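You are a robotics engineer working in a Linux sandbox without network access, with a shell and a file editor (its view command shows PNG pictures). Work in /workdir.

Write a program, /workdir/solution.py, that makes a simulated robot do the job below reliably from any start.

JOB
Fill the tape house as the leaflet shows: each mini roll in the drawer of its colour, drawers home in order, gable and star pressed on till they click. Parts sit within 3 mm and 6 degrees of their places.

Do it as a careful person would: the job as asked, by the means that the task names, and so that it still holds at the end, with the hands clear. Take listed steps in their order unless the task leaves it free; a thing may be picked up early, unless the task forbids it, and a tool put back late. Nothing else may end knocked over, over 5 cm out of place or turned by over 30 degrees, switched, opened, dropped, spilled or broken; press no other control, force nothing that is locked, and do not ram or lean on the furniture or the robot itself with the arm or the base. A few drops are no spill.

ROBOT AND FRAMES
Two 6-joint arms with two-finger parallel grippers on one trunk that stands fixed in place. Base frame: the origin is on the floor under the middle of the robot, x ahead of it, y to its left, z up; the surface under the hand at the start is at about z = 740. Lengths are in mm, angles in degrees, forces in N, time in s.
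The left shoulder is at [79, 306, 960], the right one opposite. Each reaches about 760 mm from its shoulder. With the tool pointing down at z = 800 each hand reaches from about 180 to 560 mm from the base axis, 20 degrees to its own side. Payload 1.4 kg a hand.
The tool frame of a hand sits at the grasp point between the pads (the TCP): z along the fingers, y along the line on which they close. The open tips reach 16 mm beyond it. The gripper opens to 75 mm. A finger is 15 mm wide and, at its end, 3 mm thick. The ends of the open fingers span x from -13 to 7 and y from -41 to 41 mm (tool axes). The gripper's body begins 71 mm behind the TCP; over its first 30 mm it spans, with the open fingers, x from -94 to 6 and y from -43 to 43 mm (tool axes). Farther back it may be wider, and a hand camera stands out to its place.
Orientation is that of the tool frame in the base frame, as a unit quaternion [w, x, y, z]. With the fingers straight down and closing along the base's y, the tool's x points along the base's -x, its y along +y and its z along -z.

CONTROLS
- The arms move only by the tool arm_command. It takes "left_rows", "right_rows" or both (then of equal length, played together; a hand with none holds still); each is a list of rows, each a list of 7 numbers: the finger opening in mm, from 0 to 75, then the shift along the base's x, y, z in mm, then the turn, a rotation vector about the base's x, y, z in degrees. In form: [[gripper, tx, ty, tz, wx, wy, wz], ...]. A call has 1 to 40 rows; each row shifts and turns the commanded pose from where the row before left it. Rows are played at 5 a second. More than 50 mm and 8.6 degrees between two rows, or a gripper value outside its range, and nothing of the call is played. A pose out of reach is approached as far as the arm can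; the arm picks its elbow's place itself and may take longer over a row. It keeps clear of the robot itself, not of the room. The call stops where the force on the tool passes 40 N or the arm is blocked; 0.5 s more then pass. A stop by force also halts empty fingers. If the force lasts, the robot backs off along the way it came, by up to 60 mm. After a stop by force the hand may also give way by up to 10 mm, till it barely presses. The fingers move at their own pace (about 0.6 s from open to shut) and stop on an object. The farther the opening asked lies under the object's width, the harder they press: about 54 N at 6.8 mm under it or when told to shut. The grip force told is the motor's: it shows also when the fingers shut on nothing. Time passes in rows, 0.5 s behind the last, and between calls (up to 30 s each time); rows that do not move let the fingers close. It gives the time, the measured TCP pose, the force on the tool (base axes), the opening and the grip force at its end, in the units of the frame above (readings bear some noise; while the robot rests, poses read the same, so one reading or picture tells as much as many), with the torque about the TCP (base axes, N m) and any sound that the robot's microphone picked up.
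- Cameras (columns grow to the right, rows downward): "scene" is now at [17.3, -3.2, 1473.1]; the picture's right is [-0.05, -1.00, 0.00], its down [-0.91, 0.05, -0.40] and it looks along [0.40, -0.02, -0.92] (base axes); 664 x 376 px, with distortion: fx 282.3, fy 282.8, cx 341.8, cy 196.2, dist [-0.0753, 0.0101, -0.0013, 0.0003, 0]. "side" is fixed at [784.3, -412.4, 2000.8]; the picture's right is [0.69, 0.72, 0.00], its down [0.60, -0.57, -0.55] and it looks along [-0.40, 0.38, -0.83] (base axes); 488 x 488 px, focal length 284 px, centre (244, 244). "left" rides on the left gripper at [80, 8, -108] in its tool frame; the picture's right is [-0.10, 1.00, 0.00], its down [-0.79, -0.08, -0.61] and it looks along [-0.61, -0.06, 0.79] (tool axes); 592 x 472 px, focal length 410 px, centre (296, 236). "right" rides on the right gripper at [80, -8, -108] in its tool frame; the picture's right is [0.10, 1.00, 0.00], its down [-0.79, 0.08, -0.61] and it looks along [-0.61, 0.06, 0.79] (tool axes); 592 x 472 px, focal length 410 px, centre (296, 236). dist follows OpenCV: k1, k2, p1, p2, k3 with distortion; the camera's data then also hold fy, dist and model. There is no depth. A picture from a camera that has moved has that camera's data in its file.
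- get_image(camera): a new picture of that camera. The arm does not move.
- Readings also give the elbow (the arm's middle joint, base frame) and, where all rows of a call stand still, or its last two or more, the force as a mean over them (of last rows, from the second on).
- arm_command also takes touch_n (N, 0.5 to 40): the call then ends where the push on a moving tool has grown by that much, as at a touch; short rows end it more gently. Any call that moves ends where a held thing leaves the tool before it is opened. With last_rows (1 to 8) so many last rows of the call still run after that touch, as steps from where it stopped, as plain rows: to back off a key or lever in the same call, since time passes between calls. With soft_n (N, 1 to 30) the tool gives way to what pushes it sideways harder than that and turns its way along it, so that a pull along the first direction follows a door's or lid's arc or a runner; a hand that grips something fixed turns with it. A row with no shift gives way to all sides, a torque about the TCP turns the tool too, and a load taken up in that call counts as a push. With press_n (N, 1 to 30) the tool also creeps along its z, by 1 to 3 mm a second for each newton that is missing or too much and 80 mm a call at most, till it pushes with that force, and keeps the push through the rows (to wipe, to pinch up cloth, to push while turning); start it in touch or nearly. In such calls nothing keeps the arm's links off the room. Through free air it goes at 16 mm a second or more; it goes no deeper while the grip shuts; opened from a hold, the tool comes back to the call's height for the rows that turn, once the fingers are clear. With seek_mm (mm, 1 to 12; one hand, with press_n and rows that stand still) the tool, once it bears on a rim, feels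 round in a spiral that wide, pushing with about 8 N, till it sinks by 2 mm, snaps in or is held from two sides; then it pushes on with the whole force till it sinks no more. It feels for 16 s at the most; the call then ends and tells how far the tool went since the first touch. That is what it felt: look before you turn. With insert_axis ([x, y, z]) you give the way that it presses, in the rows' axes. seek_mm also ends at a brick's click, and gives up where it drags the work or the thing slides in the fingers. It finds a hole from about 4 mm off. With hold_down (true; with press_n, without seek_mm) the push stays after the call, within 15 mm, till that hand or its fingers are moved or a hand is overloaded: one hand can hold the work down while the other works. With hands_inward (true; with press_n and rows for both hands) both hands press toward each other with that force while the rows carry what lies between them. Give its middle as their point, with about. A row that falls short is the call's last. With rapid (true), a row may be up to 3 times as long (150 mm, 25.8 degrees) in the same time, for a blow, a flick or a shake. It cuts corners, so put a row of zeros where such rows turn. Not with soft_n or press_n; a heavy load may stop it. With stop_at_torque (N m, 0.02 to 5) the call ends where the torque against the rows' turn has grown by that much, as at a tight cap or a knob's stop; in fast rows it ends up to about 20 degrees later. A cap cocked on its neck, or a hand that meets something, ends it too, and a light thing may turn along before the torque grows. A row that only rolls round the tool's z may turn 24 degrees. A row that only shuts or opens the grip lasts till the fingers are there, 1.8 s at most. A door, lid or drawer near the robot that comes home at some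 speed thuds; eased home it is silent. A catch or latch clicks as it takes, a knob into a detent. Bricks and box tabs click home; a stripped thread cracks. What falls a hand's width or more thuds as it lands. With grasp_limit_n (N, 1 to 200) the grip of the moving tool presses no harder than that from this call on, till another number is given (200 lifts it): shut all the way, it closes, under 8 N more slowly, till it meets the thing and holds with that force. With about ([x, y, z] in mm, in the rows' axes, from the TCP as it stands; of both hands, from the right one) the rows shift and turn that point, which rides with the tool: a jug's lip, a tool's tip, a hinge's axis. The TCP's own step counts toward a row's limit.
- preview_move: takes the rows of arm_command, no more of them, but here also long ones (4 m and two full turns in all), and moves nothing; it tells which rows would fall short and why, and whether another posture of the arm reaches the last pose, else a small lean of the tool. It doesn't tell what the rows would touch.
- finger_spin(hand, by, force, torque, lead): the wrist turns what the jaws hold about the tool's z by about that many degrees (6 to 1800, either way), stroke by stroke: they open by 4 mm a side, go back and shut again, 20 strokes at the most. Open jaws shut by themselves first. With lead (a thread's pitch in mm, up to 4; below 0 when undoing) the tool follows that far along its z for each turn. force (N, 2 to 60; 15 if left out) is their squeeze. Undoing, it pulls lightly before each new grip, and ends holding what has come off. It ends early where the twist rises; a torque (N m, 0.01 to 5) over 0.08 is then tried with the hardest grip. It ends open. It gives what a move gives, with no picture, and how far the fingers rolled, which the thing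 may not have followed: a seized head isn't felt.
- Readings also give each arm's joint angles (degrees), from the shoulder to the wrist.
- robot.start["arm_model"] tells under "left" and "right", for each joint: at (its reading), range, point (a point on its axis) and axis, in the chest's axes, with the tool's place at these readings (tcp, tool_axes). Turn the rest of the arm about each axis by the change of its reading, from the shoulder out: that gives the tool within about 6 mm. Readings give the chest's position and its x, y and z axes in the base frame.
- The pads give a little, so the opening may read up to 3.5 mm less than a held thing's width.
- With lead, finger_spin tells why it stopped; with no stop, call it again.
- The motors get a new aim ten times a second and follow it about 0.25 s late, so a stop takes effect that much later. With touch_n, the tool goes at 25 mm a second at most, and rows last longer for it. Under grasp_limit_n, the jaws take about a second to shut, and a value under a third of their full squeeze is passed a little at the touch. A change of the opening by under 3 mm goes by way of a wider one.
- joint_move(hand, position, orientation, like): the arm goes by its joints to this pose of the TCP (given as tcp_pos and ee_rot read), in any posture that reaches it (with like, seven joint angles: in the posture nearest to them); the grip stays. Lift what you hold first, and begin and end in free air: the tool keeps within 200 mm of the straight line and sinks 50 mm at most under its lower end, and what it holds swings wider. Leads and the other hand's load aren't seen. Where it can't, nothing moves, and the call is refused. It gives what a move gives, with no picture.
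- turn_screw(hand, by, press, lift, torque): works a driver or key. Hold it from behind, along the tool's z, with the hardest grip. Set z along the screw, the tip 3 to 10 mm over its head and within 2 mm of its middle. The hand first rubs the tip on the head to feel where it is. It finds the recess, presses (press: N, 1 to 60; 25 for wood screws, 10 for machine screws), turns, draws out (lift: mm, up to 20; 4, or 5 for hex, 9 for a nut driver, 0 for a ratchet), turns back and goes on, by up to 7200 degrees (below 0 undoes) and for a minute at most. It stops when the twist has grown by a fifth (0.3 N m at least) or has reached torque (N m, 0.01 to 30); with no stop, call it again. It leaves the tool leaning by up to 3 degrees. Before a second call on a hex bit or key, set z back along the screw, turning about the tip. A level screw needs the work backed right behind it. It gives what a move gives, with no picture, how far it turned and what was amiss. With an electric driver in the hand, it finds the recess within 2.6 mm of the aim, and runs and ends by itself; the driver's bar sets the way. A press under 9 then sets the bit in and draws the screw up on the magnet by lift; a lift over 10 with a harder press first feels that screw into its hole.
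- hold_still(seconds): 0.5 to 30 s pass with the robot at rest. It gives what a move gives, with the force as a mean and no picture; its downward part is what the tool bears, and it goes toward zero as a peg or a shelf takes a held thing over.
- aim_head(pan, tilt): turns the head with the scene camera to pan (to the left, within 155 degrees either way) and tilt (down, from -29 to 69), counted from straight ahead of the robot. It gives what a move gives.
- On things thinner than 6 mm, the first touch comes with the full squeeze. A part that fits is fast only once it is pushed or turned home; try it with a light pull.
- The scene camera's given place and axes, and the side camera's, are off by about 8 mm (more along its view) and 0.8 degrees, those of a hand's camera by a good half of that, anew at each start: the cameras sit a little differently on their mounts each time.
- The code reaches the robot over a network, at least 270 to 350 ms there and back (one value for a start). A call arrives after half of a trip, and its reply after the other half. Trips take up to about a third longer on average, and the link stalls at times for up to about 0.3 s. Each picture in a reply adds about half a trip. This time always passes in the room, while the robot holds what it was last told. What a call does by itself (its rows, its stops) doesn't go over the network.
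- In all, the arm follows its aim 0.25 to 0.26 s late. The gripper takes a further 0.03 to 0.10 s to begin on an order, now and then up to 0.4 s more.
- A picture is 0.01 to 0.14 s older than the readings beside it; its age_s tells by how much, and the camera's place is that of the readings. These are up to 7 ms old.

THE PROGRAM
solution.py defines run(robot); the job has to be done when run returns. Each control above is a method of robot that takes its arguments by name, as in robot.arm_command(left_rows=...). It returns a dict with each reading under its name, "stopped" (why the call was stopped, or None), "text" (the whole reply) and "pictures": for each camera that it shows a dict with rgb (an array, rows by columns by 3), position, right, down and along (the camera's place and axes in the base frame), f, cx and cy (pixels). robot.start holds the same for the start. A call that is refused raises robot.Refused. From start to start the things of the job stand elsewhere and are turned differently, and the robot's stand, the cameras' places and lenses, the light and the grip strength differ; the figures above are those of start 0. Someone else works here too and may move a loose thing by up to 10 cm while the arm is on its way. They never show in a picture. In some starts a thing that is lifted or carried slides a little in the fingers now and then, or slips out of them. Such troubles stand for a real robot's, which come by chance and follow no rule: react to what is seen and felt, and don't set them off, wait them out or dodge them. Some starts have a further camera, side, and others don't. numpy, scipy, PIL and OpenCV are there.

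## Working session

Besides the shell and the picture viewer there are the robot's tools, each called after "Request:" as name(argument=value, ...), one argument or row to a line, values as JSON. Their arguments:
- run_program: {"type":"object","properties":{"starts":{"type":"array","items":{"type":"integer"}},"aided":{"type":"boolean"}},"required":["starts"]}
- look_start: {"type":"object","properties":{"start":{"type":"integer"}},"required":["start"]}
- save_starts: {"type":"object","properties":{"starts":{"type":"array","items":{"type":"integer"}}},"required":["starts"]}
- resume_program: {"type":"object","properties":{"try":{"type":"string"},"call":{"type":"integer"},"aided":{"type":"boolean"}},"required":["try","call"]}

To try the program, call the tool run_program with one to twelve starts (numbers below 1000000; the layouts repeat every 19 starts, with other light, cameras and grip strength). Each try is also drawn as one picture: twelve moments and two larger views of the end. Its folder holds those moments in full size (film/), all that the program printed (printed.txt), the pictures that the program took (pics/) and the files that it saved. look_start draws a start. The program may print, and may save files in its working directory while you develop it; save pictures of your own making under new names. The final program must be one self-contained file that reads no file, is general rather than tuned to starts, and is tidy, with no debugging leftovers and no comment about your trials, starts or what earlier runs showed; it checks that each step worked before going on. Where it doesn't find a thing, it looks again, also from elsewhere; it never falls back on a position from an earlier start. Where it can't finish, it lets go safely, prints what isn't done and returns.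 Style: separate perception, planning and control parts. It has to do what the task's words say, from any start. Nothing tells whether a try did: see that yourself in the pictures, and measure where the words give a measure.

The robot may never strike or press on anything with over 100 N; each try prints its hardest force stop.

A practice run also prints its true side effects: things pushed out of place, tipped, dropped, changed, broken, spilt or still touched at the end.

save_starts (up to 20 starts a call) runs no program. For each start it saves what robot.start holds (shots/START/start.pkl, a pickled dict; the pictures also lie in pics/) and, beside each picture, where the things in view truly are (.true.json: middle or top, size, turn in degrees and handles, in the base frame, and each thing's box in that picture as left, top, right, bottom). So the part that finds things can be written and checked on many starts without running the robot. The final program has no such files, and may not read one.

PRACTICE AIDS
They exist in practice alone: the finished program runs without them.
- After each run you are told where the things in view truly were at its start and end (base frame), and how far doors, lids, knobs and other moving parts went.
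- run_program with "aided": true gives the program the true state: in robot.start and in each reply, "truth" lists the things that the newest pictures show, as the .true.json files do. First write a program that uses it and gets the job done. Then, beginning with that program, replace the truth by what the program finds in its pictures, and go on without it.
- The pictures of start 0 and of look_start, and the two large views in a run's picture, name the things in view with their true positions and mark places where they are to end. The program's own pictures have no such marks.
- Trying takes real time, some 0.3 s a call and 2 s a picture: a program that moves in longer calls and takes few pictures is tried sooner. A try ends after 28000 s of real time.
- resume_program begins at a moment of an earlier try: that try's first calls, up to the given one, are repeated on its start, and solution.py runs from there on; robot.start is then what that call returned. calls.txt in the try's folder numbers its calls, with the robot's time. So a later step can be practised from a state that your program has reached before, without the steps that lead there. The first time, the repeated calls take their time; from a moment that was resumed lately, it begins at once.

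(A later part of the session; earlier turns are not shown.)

```bash
cd /workdir/dev; grep -v "    see " ../runs/026_start84/notes.txt | cut -c1-170 | awk 'NR<=48'; echo ...; grep -v "    see " ../runs/026_start84/notes.txt | cut -c1-170 | tail -32; python3 t2.py /tmp/s84.pkl
```

```text
[22 38] gather
[22 38] bring_near yellow drawer
[22 38] bring_near pink drawer
[22 38] bring_near pink roll
[22 38] bring_near purple drawer
[22 38] bring_near red roll
[22 38] bring_near orange roll
[22 38] bring_near red drawer
[22 38] bring_near white drawer
[22 38] bring_near green drawer
[22 38] bring_near orange drawer
[22 38] bring_near green roll
[22 38] bring_near blue drawer
[22 38] bring_near purple roll
[22 38] bring_near yellow roll
[22 38] carry_out yellow roll Move(left c77 w35 tilt40 tw0@4 -> [ 425. -200.] yaw0 [])
[22 38] pick left yellow roll Grasp(w35 tilt40)
[26 49]    str err [-0.3 -0.2  0.   0.1 -0.1 -0. ] w54.4 
[27 49] clasp left yellow roll Grasp(w35 tilt40)
[29 53]    str err [ 0.2  0.1 -0.4  0.1  0.1  0. ] w34.0 
[30 53] set_down left
[33 61]    str err [-0.2 -0.9  1.5 -0.5 -0.1 -0.2] w34.0 
[33 61] release left
[35 64]    str err [ 1.2  0.6 -0.2  0.1 -0.2  0. ] w54.9 
[36 64] bring_near white roll
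[36 64] slide white roll Move(right c707 w0 tilt53 tw0@-4 -> [ 726. -269.] yaw-0 [])
[40 77]    nudge [-0.4 -2.3 -2.2] -> [ 0.  -0.4 -2.4] J [1, 2, 3, 4, 5, 6]
[42 79]    nudge [ 1.2 -0.1 -2.4] -> [ 0.9  0.8 -2.9] J [1, 2, 3, 4, 5, 6]
[44 82]    nudge [ 2.   0.8 -1.7] -> [-1.9  0.7 -5.5] J [1, 2, 3, 4, 5, 6]
[46 84]    str err [-0.5 -0.4 -2.6  0.1  0.2 -0.1] w0.0 
[48 89]    str err [-0.1  0.5 -1.7 -0.   0.1  0. ] w0.0 
[49 89] find white roll
[49 89] slide white roll Move(right c700 w0 tilt50 tw0@-5 -> [ 730. -280.] yaw-0 [])
[52 94]    nudge [-0.2  1.6 -0.9] -> [ 0.7 -0.5 -0.2] J [1, 2, 3, 4, 5, 6]
[54 97]    str err [ 1.4  1.1  3.3  0.1 -0.3  0.4] w0.0 
[56 101]    str err [ 1.2  0.1  1.8  0.  -0.4 -0. ] w0.0 
[57 101] find white roll
[57 101] slide white roll Move(right c698 w0 tilt50 tw0@-5 -> [ 724. -272.] yaw-0 [])
[60 107]    nudge [-0.9  1.1 -3.4] -> [2.4 0.5 1.2] J [1, 2, 3, 4, 5, 6]
[62 109]    nudge [3.2 0.5 1.8] -> [-1.1 -0.1 -3.3] J [1, 2, 3, 4, 5, 6]
[64 111]    nudge [-0.1  0.  -2. ] -> [-1.3  0.  -3.8] J [1, 2, 3, 4, 5, 6]
[66 113]    str err [ 0.8  0.6  0.8 -0.  -0.2 -0.1] w0.0 
[68 117]    str err [-0.5  0.6 -0.8  0.   0.4 -0. ] w0.0 
[69 117] find white roll
[69 117] slide white roll Move(right c698 w0 tilt50 tw0@-1 -> [ 718. -268.] yaw-0 [])
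[72 123]    nudge [1.1 0.9 2.2] -> [-2.7 -0.9 -3.8] J [1, 2, 3, 4, 5, 6]
[74 125]    nudge [-2.5 -0.9 -4.2] -> [-1.7 -0.7 -4.3] J [1, 2, 3, 4, 5, 6]
[76 128]    nudge [-1.  -0.8 -3.8] -> [-1.8  0.3 -2.6] J [1, 2, 3, 4, 5, 6]
...
[544 978]    feel (5.0, 1.0, -3.5, -1.75) -> 5.2 [0.4 0.3]
[545 986]    str err [-2.2  1.1  1.8  0.2  0.4  0.6] w47.6 
[546 986]    feel (16.0, 0.35, -1.0, -0.5) -> 13.5 [0.3 0.2]
[547 992]    str err [-1.5  0.6  0.7 -0.2  0.   0.3] w47.6 
[548 992]    feel (25.0, 0.0, 0.75, 0.5) -> 23.2 [1.1 0.3]
[548 992] release right
[549 994] push_home right house blue drawer
[550 998]    str err [-0.8  1.   1.4 -0.   0.4  0. ] w59.6 
[553 1004]    str err [-5.7 -0.5 -1.5 -0.6  0.4  0.3] w26.5 
[554 1006]    str err [ 0.5  1.2  1.7  0.3 -0.2 -0. ] w26.7 
[555 1009]    str err [ 0.3  0.  -0.5  0.2 -0.1 -0.1] w69.9 
[556 1009] stow orange
[556 1009] make_way house
[556 1009] slide house Move(left c1 w56 tilt15 tw0@1 -> [440.  20.] yaw0 [])
[560 1023]    str err [-1.  -0.6 -4.4  0.4  0.3 -0. ] w74.8 
[562 1025]    nudge [-0.8 -1.5 -5. ] -> [-2.4  0.7 -6.1] J [1, 2, 3, 4, 5, 6]
[564 1025] !! the house does not show where it should
[565 1029]    str err [ 2.2 -0.7  8.3 -0.6 -1.  -0.3] w74.8 
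[565 1029] find house
[568 1036] stow orange
[568 1036] make_way house
[568 1036] !! there is no way to move the house aside
[568 1036] stow orange
[568 1036] make_way house
[568 1036] !! there is no way to move the house aside
[568 1036] stow orange
[568 1036] make_way house
[568 1036] !! there is no way to move the house aside
[568 1036] stow orange
[568 1036] make_way house
[568 1036] !! there is no way to move the house aside
[568 1036] GIVE UP 
purple drawer [398. 424.] -127
house [449.  14.] -2
leaflet [708. -27.] -4
pink roll [ 387. -351.] 0
purple roll [ 632. -571.] 2
pink drawer [ 366. -256.] -63
star's block [ 538. -310.] 26
orange drawer [ 614. -197.] -32
gable's rest [642. 258.] 0
orange roll [395. 224.] 0
```

View /workdir/v/a.png

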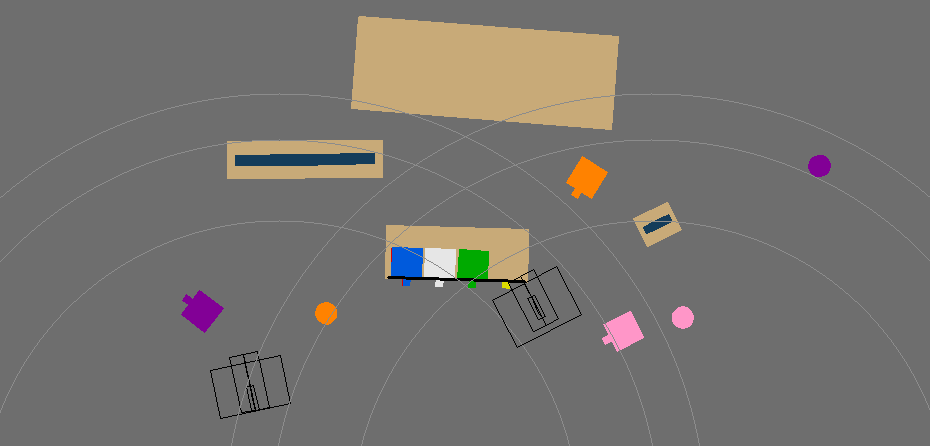

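```bash
cd /workdir/dev; grep -v "    see \|    str\|    nudge\|    feel" ../runs/026_start84/notes.txt | cut -c1-150 | sed -n '24,62p'; cat > u2.py <<'E'
from t2 import load
import numpy as np,time
G,g,W,job=load('/tmp/s84.pkl')
for t in W.things:
    if not t.bearer: print(t,t.pose[:2,3].round(),round(g.yaw_of(t.pose)),'home',t.home[:2,3].round(),round(g.yaw_of(t.home)))
d=job.kit[g.DRAWER,'orange'];H=job.house;B=job.kit[g.BLOCK]
print('handy',g.handy(W,H,d),'graspable',g.graspable(W,d))
for ig in ([],W.family(H),W.family(B),W.family(H)+W.family(B),[job.kit[g.LEAFLET]]):
    print([str(i) for i in ig][:1],[(a.name,[round(c) for c,_ in g.takeable(W,a,d.pose,g.GRASPS[g.DRAWER],ig)]) for a in W.arms])
print('fetch',g.plan_fetching(W,d))
for ig in ([H],[B]):
    m=g.plan_fetching(W,d,ig);print(m and (m.cost,m.goal[:2,3].round()))
E
python3 u2.py
```

```text
[49 89] slide white roll Move(right c700 w0 tilt50 tw0@-5 -> [ 730. -280.] yaw-0 [])
[57 101] find white roll
[57 101] slide white roll Move(right c698 w0 tilt50 tw0@-5 -> [ 724. -272.] yaw-0 [])
[69 117] find white roll
[69 117] slide white roll Move(right c698 w0 tilt50 tw0@-1 -> [ 718. -268.] yaw-0 [])
[81 135] find white roll
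[83 138] slide white roll Move(right c684 w0 tilt45 tw0@-4 -> [ 666. -256.] yaw0 [])
[89 153] find white roll
[91 157] slide white roll Move(right c631 w0 tilt35 tw0@-3 -> [ 654. -232.] yaw-0 [])
[99 172] find white roll
[99 172] carry_out white roll Move(right c64 w35 tilt40 tw0@2 -> [ 525. -225.] yaw0 [])
[99 172] pick right white roll Grasp(w35 tilt40)
[103 179] clasp right white roll Grasp(w35 tilt40)
[106 184] set_down right
[109 190] release right
[112 193] bring_near blue roll
[112 193] slide blue roll Move(right c683 w0 tilt60 tw0@3 -> [ 689. -456.] yaw2 [])
[122 213] find blue roll
[122 213] slide blue roll Move(right c671 w0 tilt56 tw0@-0 -> [ 681. -454.] yaw-0 [])
[135 244] find blue roll
[135 244] slide blue roll Move(right c657 w0 tilt56 tw0@-0 -> [ 674. -451.] yaw0 [])
[141 259] find blue roll
[141 259] carry_out blue roll Move(right c127 w35 tilt52 tw0@0 -> [ 525. -500.] yaw30 [])
[141 259] pick right blue roll Grasp(w35 tilt52)
[147 268] clasp right blue roll Grasp(w35 tilt52)
[150 273] set_down right
[153 280] release right
[156 283] stow red
[156 283] carry_out orange roll Move(left c17 w35 tilt0 tw0@0 -> [400. 225.] yaw0 [])
[156 283] pick left orange roll Grasp(w35 tilt0)
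[161 294] clasp left orange roll Grasp(w35 tilt0)
[164 299] set_down left
[167 304] release left
[170 306] slide house Move(right c5 w56 tilt30 tw0@-2 -> [440.  20.] yaw0 [])
[177 320] clasp right house Grasp(w56 tilt30)
[180 334] release right
[183 337] carry_out red drawer Move(right c40 w60 tilt0 tw0@-0 -> [352.  16.] yaw-2 [])
[183 337] pick right red drawer Grasp(w60 tilt0)
[187 348] clasp right red drawer Grasp(w60 tilt0)
purple drawer [398. 424.] -127 home [398. 424.] -127
house [449.  14.] -2 home [440.  20.] 0
leaflet [708. -27.] -4 home [708. -27.] -4
pink roll [ 387. -351.] 0 home [ 387. -351.] 0
purple roll [ 632. -571.] 2 home [ 632. -571.] 2
pink drawer [ 366. -256.] -63 home [ 366. -256.] -63
star's block [ 538. -310.] 26 home [ 538. -310.] 26
orange drawer [ 614. -197.] -32 home [ 614. -197.] -32
gable's rest [642. 258.] 0 home [642. 258.] 0
orange roll [395. 224.] 0 home [436. 134.] 0
handy True graspable False
[] [('left', []), ('right', [])]
['house'] [('left', []), ('right', [20, 31, 40, 44, 53])]
["star's block"] [('left', []), ('right', [33, 44, 52])]
['house'] [('left', []), ('right', [20, 31, 33, 40, 44, 44, 52, 53])]
['leaflet'] [('left', []), ('right', [])]
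fetch None
None
None
```

```bash
cd /workdir/dev; grep -n "^\[55[6-9]\|^\[56[0-8]" ../runs/026_start84/notes.txt | cut -c1-170; cat sh1.py | head -30; time python3 sh1.py ../runs/026_start84 559 561 563 564
```

```text
549:[556 1009]    see house 0.72/0.46 m0 blue drawer 0.47/0.34 m0 [ 0.3 -0.1  0.1  0.   0.2  0.3]
550:[556 1009] stow orange
551:[556 1009] make_way house
552:[556 1009] slide house Move(left c1 w56 tilt15 tw0@1 -> [440.  20.] yaw0 [])
553:[559 1020]    see house 0.46/0.63 m0
554:[560 1023]    str err [-1.  -0.6 -4.4  0.4  0.3 -0. ] w74.8 
555:[561 1023]    see house 0.43/0.69 m0
556:[562 1025]    nudge [-0.8 -1.5 -5. ] -> [-2.4  0.7 -6.1] J [1, 2, 3, 4, 5, 6]
557:[564 1025] !! the house does not show where it should
558:[564 1025]    see house None m7
559:[565 1029]    str err [ 2.2 -0.7  8.3 -0.6 -1.  -0.3] w74.8 
560:[565 1029] find house
561:[568 1036] stow orange
562:[568 1036] make_way house
563:[568 1036] !! there is no way to move the house aside
564:[568 1036] stow orange
565:[568 1036] make_way house
566:[568 1036] !! there is no way to move the house aside
567:[568 1036] stow orange
568:[568 1036] make_way house
569:[568 1036] !! there is no way to move the house aside
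570:[568 1036] stow orange
571:[568 1036] make_way house
572:[568 1036] !! there is no way to move the house aside
573:[568 1036] GIVE UP 
# show pictures at calls with model overlay: sh1.py run n1 n2 ... [-n] (-n: use current solution.py)
from replay import *
import lib
run=sys.argv[1];ns=[int(a) for a in sys.argv[2:] if a.isdigit()];ims=[];sc=float(os.environ.get('SC',1.3));crop=eval(os.environ.get('CROP','None'))
def setup(G):
    ob=G['World'].observe
    def observe(s,arm,pic,wanted=()):
        v=ob(s,arm,pic,wanted)
        if G['R'].n in ns:
            ims.append(lib.draw(pic,[(t.shape,v.guess(t)) for t in s.things],sc,crop,screens=v.hands()))
            print(G['R'].n,[(G['NOUNS'][t.shape],t.colour,round(t.sighting.support,2) if t.sighting else None,t.missed) for t in s.things if v.coverage(t)>3])
        return v
    G['World'].observe=observe
G=replay(run,max(ns)+1,src='/workdir/solution.py' if '-n' in sys.argv else None,setup=setup,quiet=True)
lib.tile(ims,min(len(ims),int(os.environ.get('COLS',2))))
559 [('roll', 'yellow', None, 0), ('drawer', 'yellow', None, 0), ('roll', 'green', None, 0), ('house', None, np.float64(0.46), 0), ('leaflet', None, None, 0), ('roll', 'pink', np.float64(0.44), 0), ('roll', 'purple', None, 0), ('drawer', 'pink', np.float64(0.38), 0), ("star's block", None, np.float64(0.36), 0), ('star', None, None, np.int64(1)), ('drawer', 'orange', np.float64(0.41), 0), ('drawer', 'green', None, 0), ('roll', 'white', None, 0), ('drawer', 'white', None, 0)]
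561 [('roll', 'yellow', None, 0), ('drawer', 'yellow', None, 0), ('roll', 'green', None, 0), ('house', None, np.float64(0.43), 0), ('leaflet', None, None, 0), ('roll', 'pink', np.float64(0.41), 0), ('roll', 'purple', None, 0), ('drawer', 'red', None, 0), ('drawer', 'pink', None, np.int64(1)), ("star's block", None, None, 0), ('star', None, None, np.int64(1)), ('drawer', 'orange', None, 0), ('drawer', 'green', None, 0), ('roll', 'white', None, 0), ('drawer', 'white', None, 0)]
563 [('roll', 'yellow', None, np.int64(1)), ('drawer', 'yellow', None, np.int64(1)), ('roll', 'green', None, np.int64(1)), ('house', None, None, np.int64(1)), ('leaflet', None, None, 0), ('roll', 'pink', None, 0), ('roll', 'purple', None, 0), ('drawer', 'red', None, 0), ('drawer', 'pink', np.float64(0.37), 0), ("star's block", None, np.float64(0.28), 0), ('star', None, None, np.int64(1)), ('drawer', 'orange', None, 0), ('drawer', 'green', None, np.int64(1)), ('roll', 'white', None, np.int64(1)), ('drawer', 'white', None, np.int64(1))]
564 [('roll', 'yellow', None, np.int64(2)), ('drawer', 'yellow', None, np.int64(2)), ('roll', 'green', None, np.int64(2)), ('house', None, None, np.int64(2)), ('leaflet', None, None, 0), ('roll', 'pink', None, 0), ('roll', 'purple', None, 0), ('drawer', 'red', None, 0), ('drawer', 'pink', np.float64(0.38), 0), ("star's block", None, np.float64(0.3), 0), ('star', None, None, np.int64(1)), ('drawer', 'orange', None, 0), ('drawer', 'green', None, np.int64(2)), ('roll', 'white', None, np.int64(2)), ('drawer', 'white', None, np.int64(2))]
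real	1m24.767s
user	1m19.686s
sys	0m3.176s
```

View /workdir/v/a.png

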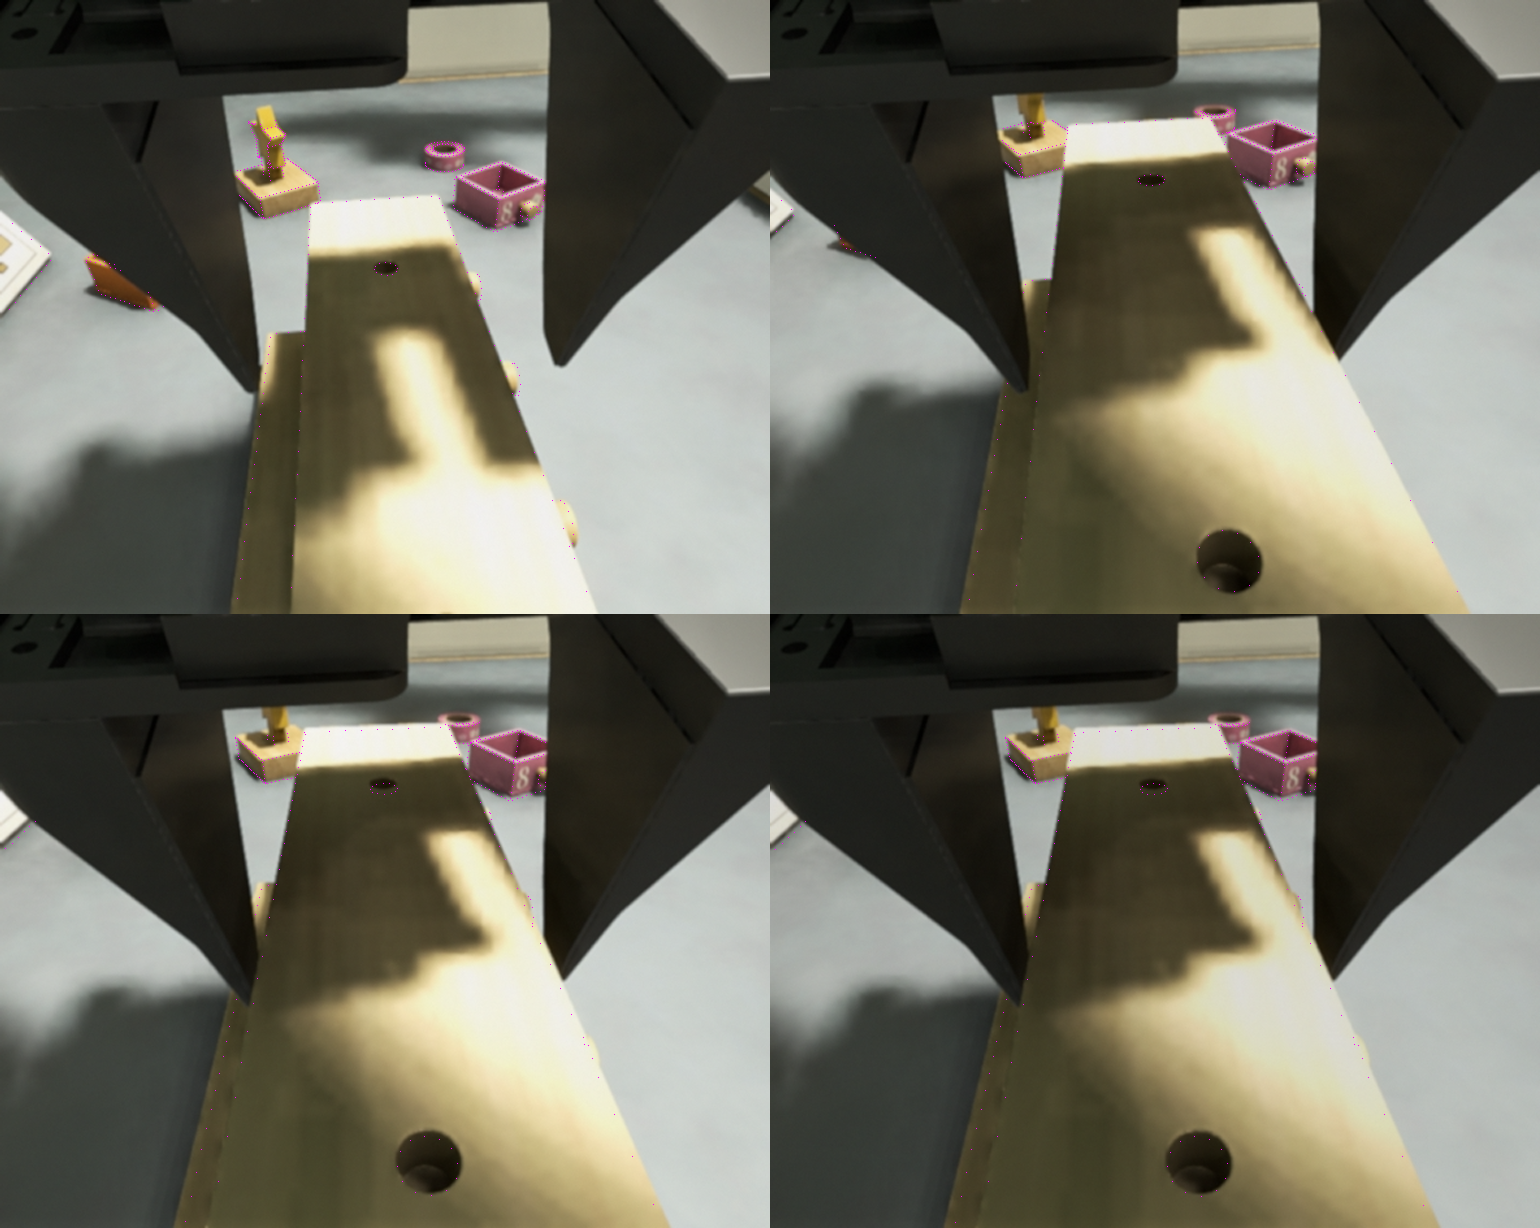

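```bash
cd /workdir/dev; grep -n "str err" -B8 rec.py | head -40; python3 r10.py ../runs/026_start84 557 566 | cut -c1-260; grep -h -A3 "slide house" ../runs/02[36]_start*/notes.txt | grep "str err" | awk '{print $5,$6,$7,$8}' | head -40 | tr '\n' ';'
```

```text
47-        else: globals()[n]=_traced(n,globals()[n])
48-_watch=watch
49-def watch(arm,*things,**k):
50-    try: _watch(arm,*things,**k)
51-    finally: note('   see',*['%s %s m%d%s'%(t,'%.2f/%.2f'%(t.sighting.support,t.sighting.share) if t.sighting else None,t.missed,' '+str(to_step(inverse(t.seat)@t.place)) if t.bearer else '') for t in things])
52-_straight=Arm.straight
53-def straight(s,*goals,**k):
54-    r=_straight(s,*goals,**k);e=to_step(pose(-goals[-1][:3,3])@s.pose@inverse(goals[-1])@pose(goals[-1][:3,3]))
55:    note('   str err',e,'w%.1f'%s.opening,r.get('heard',''));return r
557 r n=16 g=70 d=[-156.6 -412.2  203.7   -1.6   19.2  -30.4] tcp=[254.7, -344.7, 1010.5] J=[-13.8  -5.7 103.1  82.8  89.1   0.2] w=69.9 right joints allow a turn about the tool's z of: [120.0, -120.0]
558 l n=18 g=75 d=[ 225.6 -336.5 -150.8   -6.7  -13.4 -104.6] tcp=[481.9, -0.7, 863.1] J=[ 34.2  57.1  45.9  65.3  74.1 -54.1] w=74.8 left joints allow a turn about the tool's z of: [60.0, -180.0]
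560 l n=6 g=75 d=[ -1.4  -1.5 -34.9  -0.1   0.4   0.8] tcp=[481.1, -3.7, 828.7] J=[ 34.5  58.5  51.   59.   74.  -53.8] w=74.8 left joints allow a turn about the tool's z of: [60.0, -180.0]
562 l n=3 g=75 d=[ 4.7  1.5 16.5  0.2 -1.7  2.5] tcp=[480.2, -1.8, 827.9] J=[ 34.5  58.3  51.7  58.6  74.7 -51.6] w=74.8 left joints allow a turn about the tool's z of: [60.0, -170.0]
565 l n=5 g=75 d=[ 3.   5.  33.2  0.1 -0.1 -0.2] tcp=[483.9, -0.7, 868.9] J=[ 34.2  56.7  45.3  65.3  74.8 -52. ] w=74.8 left joints allow a turn about the tool's z of: [60.0, -170.0]
566 l n=17 g=75 d=[-231.9  332.6  135.     5.7   14.7  102.7] tcp=[257.3, 333.4, 1007.8] J=[-12.2  -8.7 105.8  79.7  87.6   2.6] w=74.8 left joints allow a turn about the tool's z of: [130.0, -120.0]
[-0.8 -0.8 -4.3 0.1;[ 1.5 0.7 2.2;[ 1.9 1.3 0.5;[ 0.7 -0.5 -0.3;[ 2. -2.6 -0.3;[ 1.3 -1. -0.2;[ 0.5 -0.4 1.2;[ 0.4 -1.2 0.9;[ 1.7 -1.2 0.6;[-0.3 0.6 -1.1 -0.1;[-0.1 1.3 1.5 0.3;[ 1.4 -0.5 -0.3;[ 0.5 -1. 0.7;[ 0.9 0. -0.3;[-0.1 0.9 0.8 -0.;[ 0.1 1.9 -0.8;[ 1.3 -0.1 0.7;[ 0.2 -1.2 0.1;[ 0.3 -0.1 -0.4;[ 1.4 1.6 -0.1;[ 1.8 -0.3 3.1;[ 0.1 2.1 -0.5;[ 0.9 0.3 1.2;[ 1. -0.9 2.3;[-0.5 1.1 -1.2 -0.1;[ 1.2 0.5 1.3;[ 1.4 1.3 -3.;[-0.1 0.5 -0.7 0.1;[-0.4 -0.6 0.3 -0.1;[ 2.3 -0.3 -0.;[ 0.1 -2.3 2.2;[-1. 1.1 0.7 0.2;[-0.1 0.8 1.2 -0.1;[ 0. 0.2 -0.6;[ 0.4 -0.7 1.3;[ 1.1 0.2 -1.;[ 0.5 -1. -0.2;[ 3.1 -1. 8.;[ 0.3 1.2 2.1;[-1. -0.6 -4.4 0.4;
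```

```bash
cd /workdir/dev; cat s10.py | head -20; python3 s10.py '../runs/02[346]_start*' | cut -c1-200
```

```text
# s10.py NNN: fitting sequences
import sys,glob,re
for run in sorted(glob.glob('../runs/%s_start*'%sys.argv[1])):
    out=''
    for l in open(run+'/notes.txt'):
        m=re.search(r'\] mount (\w+)',l)
        if m: out+=' | '+m[1][0].upper()+':'
        m=re.search(r'\] pick (\w)\w+ (gable|star) Grasp\(w(\d+) tilt(\d+)',l)
        if m: out+='%s/t%s '%(m[1],m[4])
        if '   wipe' in l: out+='w'
        if '   press' in l: out+='P'
        if '!!' in l and 'click' in l: out+='!!'
    print(run[-11:],out)
```

```bash
cd /workdir/dev; python3 s10.py '02[346]' | cut -c1-200; python3 r9.py 026 | cut -c1-230
```

```text
023_start58 
023_start59  | G:l/t30 P | S:r/t30 
023_start60  | G:l/t30 wwwwwP | S:r/t40 wP
023_start62 
023_start63  | G:l/t20 wwwwwP | S:r/t30 wwP
023_start65 
023_start66  | G:l/t30 wwP | S:r/t30 wwwwwwwP
023_start70  | G:l/t30 P | S:r/t48 P
023_start71  | G:l/t30 wwwwP | S:r/t40 wP
023_start72  | G:l/t20 wwP | S:r/t30 wP
023_start73  | G: | G:l/t20  | G:l/t30 P | S:r/t40 wwP
023_start74  | G:l/t20 ww | S:r/t30 wwwwP
76 D -1 -1 -1 -2 0 -1 -1 -1 R 0.1,0.2 0.6,1.4 0.2,0.2 0.4,0.1 2.0,0.6 -0.0,0.2 0.0,-0.4 -0.0,2.1
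77 D -2 -2 -1 -1 -2 -1 -1 -1 R 0.4,0.3 -0.5,0.5 0.0,-0.8 1.0,-0.8 -0.7,2.2 -1.0,-0.7 -0.8,1.1 .
80 D -1 -2 -2 -2 -1 -2 -2 -2 R 0.9,-1.5 0.2,1.2 -0.5,-0.8 -0.0,1.2 1.0,0.2 -0.5,0.8 -1.0,-0.8 -1.0,-0.8
81 D -1 -1 -2 -2 -1 -1 -2 -2 R 0.8,-0.9 -0.0,-0.3 -0.3,1.7 -0.0,0.1 0.2,-0.5 -0.5,0.0 -0.0,2.0 .
83 D -1 -1 -1 -2 -1 -1 -1 -1 R 0.0,-0.2 -0.1,-0.2 1.1,0.2 1.0,-1.5 -0.6,-1.5 -0.0,1.0 -1.6,0.0 .
84 D -1 -1 -1 -2 -1 . . . R 0.3,-0.4 0.1,1.3 -0.9,0.1 0.1,-2.6* -1.0,1.2 . . .
86 D . . . . . . . . R . . . . . . . .
87 D -2 -2 -2 -2 -1 -1 -1 -1 R -0.8,-1.7 1.3,1.2 2.2,-1.2 -0.5,-0.2 1.2,1.3 -2.0,-1.1 -0.7,0.1 .
88 D -1 -1 -1 -1 -1 -1 -1 -1 R 1.6,-3.5* -0.3,1.1 1.3,-0.9 0.0,-0.4 -1.0,1.1 -1.0,1.1 0.6,1.1 -0.6,1.1
92 D -2 -2 -2 -2 -2 -2 -1 -1 R -0.8,-0.8 1.5,-0.5 -0.4,1.7 -1.5,-0.9 -2.0,1.8* -0.3,-0.5 1.1,-0.0 .
93 D -2 -1 -1 -1 -1 -1 -1 -1 R -0.3,-0.9 -1.7,1.2 -0.2,1.4 1.0,1.8 -0.0,0.1 -1.0,0.8 0.7,-1.9 .
94 D -1 -2 -1 -1 -1 -2 -1 -1 R 2.1,-2.2* -1.7,1.0 -0.2,1.2 0.6,2.2 -0.0,1.2 -0.7,-1.8 0.3,1.2 .Traceback (most recent call last):
  File "/workdir/dev/s10.py", line 5, in <module>
    for l in open(run+'/notes.txt'):
             ~~~~^^^^^^^^^^^^^^^^^^
FileNotFoundError: [Errno 2] No such file or directory: '../runs/024_start70/notes.txt'
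```

```bash
cd /workdir/dev; ./e <<'E'
sub('64','''    GABLE: [Grasp(pinch((0, 0, 52), 16.0, yaw, tilt), 16.0, 48.0, tilt_cost(tilt))
''','''    GABLE: [Grasp(pinch((0, 0, 52), 16.0, yaw, tilt), 16.0, 48.0, tilt_cost(tilt) + 30.0 * (tilt < 20))
''')
sub('75','''carry(turn("z", 137.5 * count), (0.2 * count, 0, 0))
''','''aside
''')
sub('75','''        over = self.tool(self.offset()[2])
''','''        over, aside = self.tool(self.offset()[2]), carry(turn("z", 137.5 * count), (min(0.2 * count, 1.2), 0, 0))
''')
sub('75','''            if np.linalg.norm(self.offset()[:2]) > 4.5 and self.offset()[2] < PEG - 2.5 or not forces:
                break
            if self.offset()[2] > PEG - 2.5:
                self.wipe(count)
            else:
                self.arm.press(self.tool(0.0), self.part.pose[:3, 3], forces.pop(0))
''','''            sunk = self.offset()[2] < PEG - 2.5
            if sunk and forces and np.linalg.norm(self.offset()[:2]) < 4.5:
                self.arm.press(self.tool(0.0), self.part.pose[:3, 3], forces.pop(0))
            elif not sunk and count < 11:
                self.wipe(count)
            else:
                break
''')
sub('75','''        if grasp.width and not Space(arm.world, arm, [thing]).blind(arm.pose[None])[0]:''',
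'''        if grasp.width and thing.shape is not HOUSE and not Space(arm.world, arm, [thing]).blind(arm.pose[None])[0]:''')
sub('75','''    def lead_in(self):
        arm, things = self.arm, [self.house, self.drawer]
        settle(arm, lambda: self.tool(BEFORE_CUBBY), things, 5.0)
        for _ in range(4):
''','''    def approach(self):
        self.arm.travel(self.tool(BEFORE_CUBBY))
        settle(self.arm, lambda: self.tool(BEFORE_CUBBY), [self.house, self.drawer], 5.0)

    def lead_in(self):
        arm, things = self.arm, [self.house, self.drawer]
        for _ in range(4):
''')
sub('75','''    def run(self):
        self.arm.travel(self.tool(BEFORE_CUBBY))
        try:
''','''    def run(self):
        try:
''')
cut('66','def handy','def plan_house_slide','''def handy(world, house, thing):
    """Whether a small part could be taken with the house anywhere about its work place."""
    grasps, places = GRASPS[thing.shape], shift(*grid((0, 25), (-20, 20))) @ WORK_PLACE
    for arm in world.arms:
        space = Space(world, arm, ignore=world.family(house))
        space.obstacles += [(HOUSE, place) for place in places] * bool(thing.pose[0, 3] > 560)
        if np.isfinite(landing_costs(space, thing.pose @ np.array([grasp.seat for grasp in grasps]), grasps)).any():
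            return True
    return False


''')
cut('66','def plan_way','def plan_clearing','''def barriers(world, thing):
    """The things that bar the way to a small part, each with the zone that it has to leave. A filled house is last."""
    small = [other for other in world.things if other.shape in SMALL and not other.bearer and other is not thing
             and gap(other.pose, thing.pose) < 150 and graspable(world, other)]
    large = sorted((other for other in world.things if other.shape in (HOUSE, HOLDER, BLOCK)),
                   key=lambda other: len(world.borne_by(other)) * (2 if other.shape is HOUSE else 1))
    for ignore in (*([other] for other in small + large), small + large):
        ignored = [member for other in ignore for member in world.family(other)]
        moves = [Move(cost, arm, grasp, thing.pose) for arm in world.arms
                 for cost, grasp in takeable(world, arm, thing.pose, GRASPS[thing.shape], ignored)]
        move = min(moves, key=lambda move: move.cost, default=None) or plan_fetching(world, thing, ignore)
        if move:
            way = swept(world, thing, move, 100.0)
            for other in sorted(ignore, key=lambda other: -intrusion([way], other.shape, other.pose[None])[0])[:2]:
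                yield other, way


def plan_aside(world, thing, zones):
    """A slide that takes a large thing out of some zones, and not far from its home."""
    def score(places):
        return 3.0 * intrusion(zones, thing.shape, places) + 0.2 * displacement(thing.shape, places, thing.home)

    return plan_slide(world, thing, shoves(world, thing, thing.home), score, 5.0)


''')
cut('66','def centred','def plan_centring','''def centred(roll, allowed):
    return not roll.missed and np.linalg.norm(off_aim(roll)) < allowed


''')
cut('66','def plan_return','def plan_witness','''def plan_return(world, stand, ignore=()):
    """A slide of a stand to its home, or to where a square push takes it there, or else as near as a grip gets it."""
    home = stand.home

    def score(places):
        x, y = (inverse(home) @ places)[:, :2, 3].T
        return np.maximum(x, -0.3 * x) + np.abs(y) + 2.0 * np.abs(wrap(yaw_of(places) - yaw_of(home)))

    x, y, yaw = grid(np.arange(-40, 9, 8), (-16, 0, 16), np.arange(-20, 21, 5))
    near = shift(x, y) @ home @ turn("z", yaw)
    return (plan_slide(world, stand, shoves(world, stand, home), score, 4.0, ignore)
            or plan_slide(world, stand, [(grasp, near) for grasp in GRASPS[stand.shape]],
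                          lambda places: 100.0 * out_of_place(places, home), 20.0, ignore))


''')
cut('85','    def fetch(','    def gather(','''    def fetch(self, thing):
        """Draws a small part nearer, and moves other things out of its way, till it can be taken."""
        for _ in range(14):
            if graspable(self.world, thing):
                return
            move = plan_fetching(self.world, thing)
            if move:
                self.slide(thing, move)
            else:
                self.make_way(barriers(self.world, thing), f"get at the {thing}")
        raise Trouble(f"the {thing} does not come within reach")

    def make_way(self, options, purpose):
        """Moves the first of some things that can leave the zone that it bars."""
        for thing, way in options:
            if thing.shape in SMALL:
                return self.clear(thing, [way])
            move = plan_aside(self.world, thing, [way] if thing is self.house else [way, self.work_zone()])
            if move:
                return self.slide(thing, move)
        raise Trouble(f"there is no way to {purpose}")

    def bring_near(self, thing):
        if not handy(self.world, self.house, thing):
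            self.fetch(thing)
            self.clear(thing)

''')
cut('85','    def fill(','        for _ in range(6):','''    def lay_out(self, *parts):
        """Gets the house to its work place, and some small parts to where they can be taken."""
        self.bring_house()
        for part in parts:
            if not part.bearer and not graspable(self.world, part):
                self.fetch(part)
                self.clear(part)
                self.bring_house()

    def fill(self, roll, drawer):
        world = self.world
        self.clear_work_zone(but=drawer)
''')
sub('85','''        for allowed in (2.8, 2.8, 3.0, 3.2):''','''        for allowed in (1.6, 1.7, 1.9, 2.1, 2.3):''')
cut('85','    def stow(','    def take_from_stand','''    def take_to_cubby(self, roll, drawer):
        """Brings a filled drawer before its cubby. If its roll shifts on the way, it is set down and centred anew."""
        for allowed in (2.3, 2.6, math.inf):
            self.centre(roll)
            for _ in range(3):
                if plan_stowing(self.world, self.house, drawer)[0] > 60:
                    self.present(drawer)
            arm, origin = required(plan_stowing(self.world, self.house, drawer)[1], f"put the {drawer} in"), drawer.pose
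            pick(arm, drawer, STOWING_GRASP)
            entry = Entry(arm, self.house)
            entry.approach()
            if np.linalg.norm(off_aim(roll)) < allowed:
                return entry
            set_down(arm, upright(*origin[:2, 3], TABLE, yaw_of(origin)))

    def stow(self, colour):
        roll, drawer = self.kit[ROLL, colour], self.kit[DRAWER, colour]
        if drawer.bearer is not self.house:
            self.lay_out(roll, drawer)
            if roll.bearer is not drawer:
                self.fill(roll, drawer)
            self.take_to_cubby(roll, drawer).run()
        push_home(min(self.world.arms, key=lambda arm: gap(arm.pose, drawer.pose)), self.house, drawer)

''')
cut('85','    def put_back(','    def inspect','''    def put_back(self, shape):
        world, stand, purpose = self.world, self.kit[shape], f"put the {NOUNS[shape]} back"
        for allowed in (1.0, 1.0, 1.25, 1.25, 1.25, 1.5, 1.5, 1.5):
            if out_of_place(stand.pose, stand.home) < allowed:
                return
            move = plan_return(world, stand)
            if move:
                self.slide(stand, move)
            elif out_of_place(stand.pose, stand.home) > 1.5:
                move = required(plan_return(world, stand, [self.house]), purpose)
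                self.make_way([(self.house, swept(world, stand, move, 180.0))], purpose)
        raise Trouble(f"the {stand} does not go back to its place")

''')
sub('85','''        """Sets down small parts and finds what is missed, so that any step can begin."""
        for arm in self.arms:
            if arm.load:
                check_load(arm)
''','''        """Empties the hands of all but gable and star, and finds what is missed, so that any step can begin."""
        for arm in self.arms:
            if arm.load and arm.load.shape in (HOUSE, HOLDER, BLOCK):
                release(arm, arm.grasp.opening)
                rise(arm, arm.grasp.lift)
            if arm.load:
                check_load(arm)
''')
cut('85','        try:\n            for name in list(steps)','TRIES = 8','''        for name, (step, *arguments) in list(steps.items()):
            try:
                self.persist(step, *arguments)
                del steps[name]
            except Exception as error:
                print(f"Could not finish {name}, as {error}.")
                if step != self.put_back:
                    self.give_up()
                    break
        print(f"Not done: {'; '.join(steps)}." if steps else "The tape house is filled, and gable and star have clicked.")


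''')
E
grep -n "TRACED" -A6 rec.py | head -30; grep -n "home" src/45_estimate.py; grep -n "make_way\|plan_way\|\.fill\b\|centred\|plan_return" mock.py rec.py e*.py | head
```

```text
83:TRACED=('carry_out','slide','pick','set_down','drop_in','centre','Entry.run','push_home','clasp','release','Job.stow','find','Job.make_way','Job.bring_near','Job.mount','Job.put_back','Fitting.run','Job.inspect','Job.gather')
84-_wipe=Arm.wipe
85-def wipe(s,tool,spot,force):
86-    b=s.pose;r=_wipe(s,tool,spot,force);note('   wipe asked',(tool-b)[:3,3],'went',(s.pose-b)[:3,3],r.get('heard',''));return r
87-Arm.wipe=wipe
115:    def home(self):
rec.py:77:_cen=centred
rec.py:78:def centred(r,a):
rec.py:83:TRACED=('carry_out','slide','pick','set_down','drop_in','centre','Entry.run','push_home','clasp','release','Job.stow','find','Job.make_way','Job.bring_near','Job.mount','Job.put_back','Fitting.run','Job.inspect','Job.gather')
e11.py:2:    trace('carry_out','slide','pick','set_down','drop_in','Entry.run','push_home','clasp','release','Job.fill','Job.stow','find','lose','Job.make_way','Job.fetch','Job.bring_house')
e12.py:2:    trace('carry_out','slide','pick','set_down','drop_in','Entry.run','push_home','clasp','release','Job.fill','Job.stow','find','lose','Job.make_way','Job.fetch','Job.bring_house')
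e14.py:2:    trace('carry_out','slide','pick','set_down','drop_in','centre','Entry.run','push_home','clasp','release','Job.fill','Job.stow','find','lose','Job.make_way','Job.fetch','Job.bring_house','Job.mount','Job.put_back','Fitting.run')
e15.py:2:    trace('carry_out','slide','pick','set_down','drop_in','centre','Entry.run','push_home','clasp','release','Job.fill','Job.stow','find','lose','Job.make_way','Job.fetch','Job.bring_house','Job.mount','Job.put_back','Fitting.run')
e16.py:2:    trace('carry_out','slide','pick','set_down','clasp','release','find','lose','Job.make_way','Job.bring_house','Job.mount','Job.put_back','Fitting.run')
e9.py:2:    trace('carry_out','slide','pick','set_down','drop_in','Entry.run','push_home','clasp','release','Job.fill','Job.stow','find','lose','Job.make_way','Job.fetch','Job.bring_house')
```

```bash
cd /workdir/dev; sed -i "s/'Entry.run','push_home'/'Entry.approach','Entry.run','push_home'/" rec.py; sed -n 60,100p rec.py; cat > u2.py <<'E'
from t2 import load
import numpy as np,time
G,g,W,job=load('/tmp/s84.pkl')
t=time.time();job.lay_out(job.kit[g.ROLL,'orange'],job.kit[g.DRAWER,'orange']);print(time.time()-t)
for t in W.things:
    if not t.bearer: print(t,t.pose[:2,3].round(),round(g.yaw_of(t.pose)),'home',t.home[:2,3].round(),round(g.yaw_of(t.home)))
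G,g,W,job=load('/tmp/s83.pkl')
job.put_back(g.HOLDER);t=job.kit[g.HOLDER];print(t,t.pose[:2,3].round(),round(g.yaw_of(t.pose)),'home',t.home[:2,3].round(),round(g.yaw_of(t.home)))
E
python3 u2.py 2>&1 | tail -30; sed -n 1,200p mock.py | head -120
```

```text
_nudge=Arm.nudge
def nudge(s,goal,spot,lever):
    e=lambda:(carry(s.pose,spot)-carry(goal,spot));a=s.aim;b=e();_nudge(s,goal,spot,lever);note('   nudge',b,'->',e(),'J',[k+1 for k in range(6) if abs(s.aim-a)[k]>1e-6])
Arm.nudge=nudge
_feel=Entry.feel
def feel(s,*st):
    r=_feel(s,*st);note('   feel',st[-1],'-> %.1f'%r[0],np.array(r[1]));return r
Entry.feel=feel
_press=Arm.press
def press(s,tool,spot,force):
    r=_press(s,tool,spot,force);note('   press',force,'|'.join(l for l in r['text'].split('\n') if not l.startswith(('left','right','chest','head','t:'))));return r
Arm.press=press
_flook=Fitting.look
def flook(s):
    try: _flook(s)
    finally: note('   fit',to_step(inverse(s.bearer.pose@s.seat)@s.part.pose))
Fitting.look=flook
_cen=centred
def centred(r,a):
    note('   off_aim',off_aim(r));return _cen(r,a)
_gu=Job.give_up
def give_up(s): note('GIVE UP',traceback.format_exc()[-900:] if 'Trouble' not in traceback.format_exc().splitlines()[-1] else '');_gu(s)
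Job.give_up=give_up
TRACED=('carry_out','slide','pick','set_down','drop_in','centre','Entry.approach','Entry.run','push_home','clasp','release','Job.stow','find','Job.make_way','Job.bring_near','Job.mount','Job.put_back','Fitting.run','Job.inspect','Job.gather')
_wipe=Arm.wipe
def wipe(s,tool,spot,force):
    b=s.pose;r=_wipe(s,tool,spot,force);note('   wipe asked',(tool-b)[:3,3],'went',(s.pose-b)[:3,3],r.get('heard',''));return r
Arm.wipe=wipe
0.9830193519592285
purple drawer [398. 424.] -127 home [398. 424.] -127
house [449.  14.] -2 home [440.  20.] 0
leaflet [708. -27.] -4 home [708. -27.] -4
pink roll [ 387. -351.] 0 home [ 387. -351.] 0
purple roll [ 632. -571.] 2 home [ 632. -571.] 2
pink drawer [ 366. -256.] -63 home [ 366. -256.] -63
star's block [ 509. -346.] 26 home [ 538. -310.] 26
orange drawer [ 550. -199.] 0 home [ 614. -197.] -32
gable's rest [642. 258.] 0 home [642. 258.] 0
orange roll [395. 224.] 0 home [436. 134.] 0
gable's rest [637. 110.] 16 home [661. 108.] 1
# planning-level mock: python3 mock.py exp.py layouts... [-v] [-j seed]
import sys,glob,pickle,os,time,traceback,types
os.environ['OPENBLAS_NUM_THREADS']='1'
import numpy as np
def source(L):
    for p in('014','010','009','008'):
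        f='/workdir/runs/%s_start%d/world.pkl'%(p,L)
        if os.path.exists(f): return f
SRC=''.join(open(f).read()+'\n\n' for f in sorted(glob.glob('/workdir/dev/src/*.py')))+open('/workdir/dev/rec.py').read()
def build(L,exp,verbose=False,seed=0):
    G={'__name__':'m'};src=SRC+open('/workdir/dev/'+exp).read();open('/tmp/mock_src%d.py'%os.getpid(),'w').write(src)
    exec(compile(src,'/tmp/mock_src%d.py'%os.getpid(),'exec'),G);g=types.SimpleNamespace(**G)
    T,F,rims=pickle.load(open(source(L),'rb'));LOG=G['LOG']=[]
    def note(*a):
        if str(a[0]).startswith('   '): return
        LOG.append(' '.join(map(str,a)))
        if verbose: print('%.0f'%time.process_time(),LOG[-1])
    G['note']=note;G['print']=note;G['dump']=lambda*a:0
    A=g.Arm;rng=np.random.default_rng(seed)
    def init(s,robot,name,world):
        g.ArmModel.__init__(s,name,np.array([0,0,960.]),world.estimate);s.world=world;s.load=s.grasp=None;s.mishaps=[];s.grip=0;s.pending=0;s.robot=robot;s.force=np.zeros(3)
        if not seed: world.estimate.mean[s.slot]=F[len(world.arms)]
        s.read(s.chain.solve(g.upright(*s.chain.shoulder[:2],1010.,0)@g.shift(200.)@g.FINGERS_DOWN),0);s.aim=s.joints;world.arms.append(s)
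    def follow(s,tools,speed=200,grip=None,**o):
        q=s.solve(tools)
        if g.slack(q).min()<0: raise g.Trouble('MOCK limit %s'%q[g.slack(q).argmin()])
        s.read(q[-1],s.opening if grip is None else grip);s.aim=s.joints;s.clicked=True;return {'text':'','heard':'snap','stopped':None}
    def set_grip(s,grip,**o): s.opening=grip or s.pending;s.pending=s.pending*bool(grip)
    def look(s,*w):
        for t in s.world.things: t.sighting=types.SimpleNamespace(support=1,share=1);t.missed=0
    A.__init__,A.follow,A.set_grip,A.look=init,follow,set_grip,look
    A.check_aim=lambda *a:0;A.move=lambda s,q,*a,**k:s.read(q[-1],s.opening)
    A.play=lambda s,*a,**k:{'heard':'snap','stopped':None}
    g.Entry.lodge=lambda s:s.feel(g.NOSED_IN);g.Arm.press=lambda *a:{"text":"click"}
    cl=G['clasp']
    def clasp(arm,thing,grasp,*a): arm.pending=grasp.width;cl(arm,thing,grasp,*a)
    G['clasp']=clasp
    SH={'drawer':g.DRAWER,'roll':g.ROLL,'house':g.HOUSE,'gable':g.GABLE,'star':g.STAR,'holder':g.HOLDER,'block':g.BLOCK,'leaflet':g.LEAFLET,"gable's rest":g.HOLDER,"star's block":g.BLOCK}
    def survey(W):
        G['WW']=W;W.rims=rims;kit={};TT=list(T)
        if L==17: TT=[t for t in TT if t[1][0,3]<770 or t[0]!="drawer"];TT.append(('drawer',g.upright(801,296,740,61)@g.shift(6),2,'purple',0))
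        common=g.shift(*rng.normal(size=2)*5*bool(seed))
        for n,P,seen,c,_ in TT:
            t=W.create(SH[n]);t.seen=seen;t.put_on_table(common@P@g.upright(*rng.normal(size=2)*2*bool(seed),0,rng.normal()*2*bool(seed)),g.sliding(1,1));t.name=n
            if t.shape in g.SMALL: t.name=None;t.tints=[] if isinstance(c,str) or c is None else [c];t.name=c if isinstance(c,str) else t.colour;kit[t.shape,t.name]=t
            else: kit[t.shape]=t
        for sh in g.SMALL:   # old dumps: repair colours
            ts=[t for t in W.of(sh) if kit.get((sh,t.name)) is not t or t.name is None];cs=[c for c in g.COLOURS if (sh,c) not in kit]
            for t,c in zip(ts,cs): t.name=c;kit[sh,c]=t
        for st,p,seat in g.STANDS.values(): kit[p].put(kit[st],seat,g.floating(.1,.1))
        if g.LEAFLET not in kit: note('no leaflet')
        return kit
    G['survey']=survey
    return G
def one(a):
    L,exp,v,seed=a;t=time.process_time();G=build(L,exp,v,seed);err=''
    try: G['main'](types.SimpleNamespace(Refused=KeyError))
    except G['Trouble'] as e: err='TROUBLE '+str(e)
    except Exception: err=traceback.format_exc()[-700:]
    import top,cv2;cv2.imwrite('/tmp/top%d.png'%L,top.top(G,G['WW'],title='L%d %s'%(L,err[:70])))
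    log=G['LOG'];cnt=lambda w:sum(l.startswith(w) for l in log)
    return 'L%d/%d cpu%.0f carry%d slide%d stow%d !!%d %s %s'%(L,seed,time.process_time()-t,cnt('carry_out'),100*sum(l.startswith('slide') and ' w0 ' in l and ('drawer' in l[:22] or 'roll' in l[:22]) for l in log)+cnt('slide'),cnt('run'),cnt('!!'),err,[l for l in log if l.startswith(('Stopped','!!','GIVE'))][-3:] if not err else '')
if __name__=='__main__':
    a=sys.argv[2:];v='-v' in a;seed=int(a[a.index('-j')+1]) if '-j' in a else 0
    Ls=[int(x) for x in (a[:a.index('-j')] if '-j' in a else a) if x.isdigit()] or range(19)
    if v: [print(one((L,sys.argv[1],v,seed))) for L in Ls]
    else:
        from multiprocessing import Pool
        for r in Pool(2).imap(one,[(L,sys.argv[1],v,seed) for L in Ls]): print(r,flush=True)
```

```bash
cd /workdir/dev; sed -i "s/l.startswith(('Stopped','!!','GIVE'))/l.startswith(('Could','!!','GIVE'))/" mock.py
time timeout 570 python3 mock.py e20.py 2>&1 | cut -c1-260
```

```text
L0/0 cpu37 carry13 slide5 stow10 !!0  []
L1/0 cpu28 carry12 slide5 stow10 !!0  []
L2/0 cpu35 carry12 slide6 stow10 !!0  []
L3/0 cpu34 carry12 slide5 stow10 !!0  []
L4/0 cpu30 carry11 slide6 stow10 !!0  []
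L5/0 cpu30 carry15 slide5 stow10 !!0  []
L6/0 cpu34 carry11 slide8 stow10 !!1  ['!! the left arm finds no clear way']
L7/0 cpu23 carry7 slide4 stow10 !!0  []
L8/0 cpu38 carry15 slide307 stow10 !!1  ['!! the right arm finds no clear way']
L9/0 cpu40 carry13 slide107 stow10 !!0  []
L10/0 cpu31 carry12 slide4 stow10 !!0  []
L11/0 cpu25 carry10 slide4 stow10 !!0  []
L12/0 cpu32 carry12 slide5 stow10 !!0  []
L13/0 cpu34 carry12 slide7 stow10 !!0  []
L14/0 cpu28 carry15 slide4 stow10 !!1  ['!! MOCK limit [ 33.5  56.3  18.8  83.3  63.6 -55.6]']
L15/0 cpu43 carry18 slide107 stow10 !!0  []
L16/0 cpu28 carry15 slide4 stow10 !!0  []
L17/0 cpu45 carry8 slide2 stow6 !!10  ['!! there is no way to get at the purple drawer', 'Could not finish the purple roll and drawer, as there is no way to get at the purple drawer.', 'GIVE UP ']
L18/0 cpu31 carry10 slide4 stow10 !!1  ['!! MOCK limit [ 41.4  56.   20.8  78.8 110.5  40.3]']
real	5m19.641s
user	10m24.115s
sys	0m2.736s
```

```bash
cd /workdir/dev; sh mk.sh e20.py
```

```text
(no output)
```

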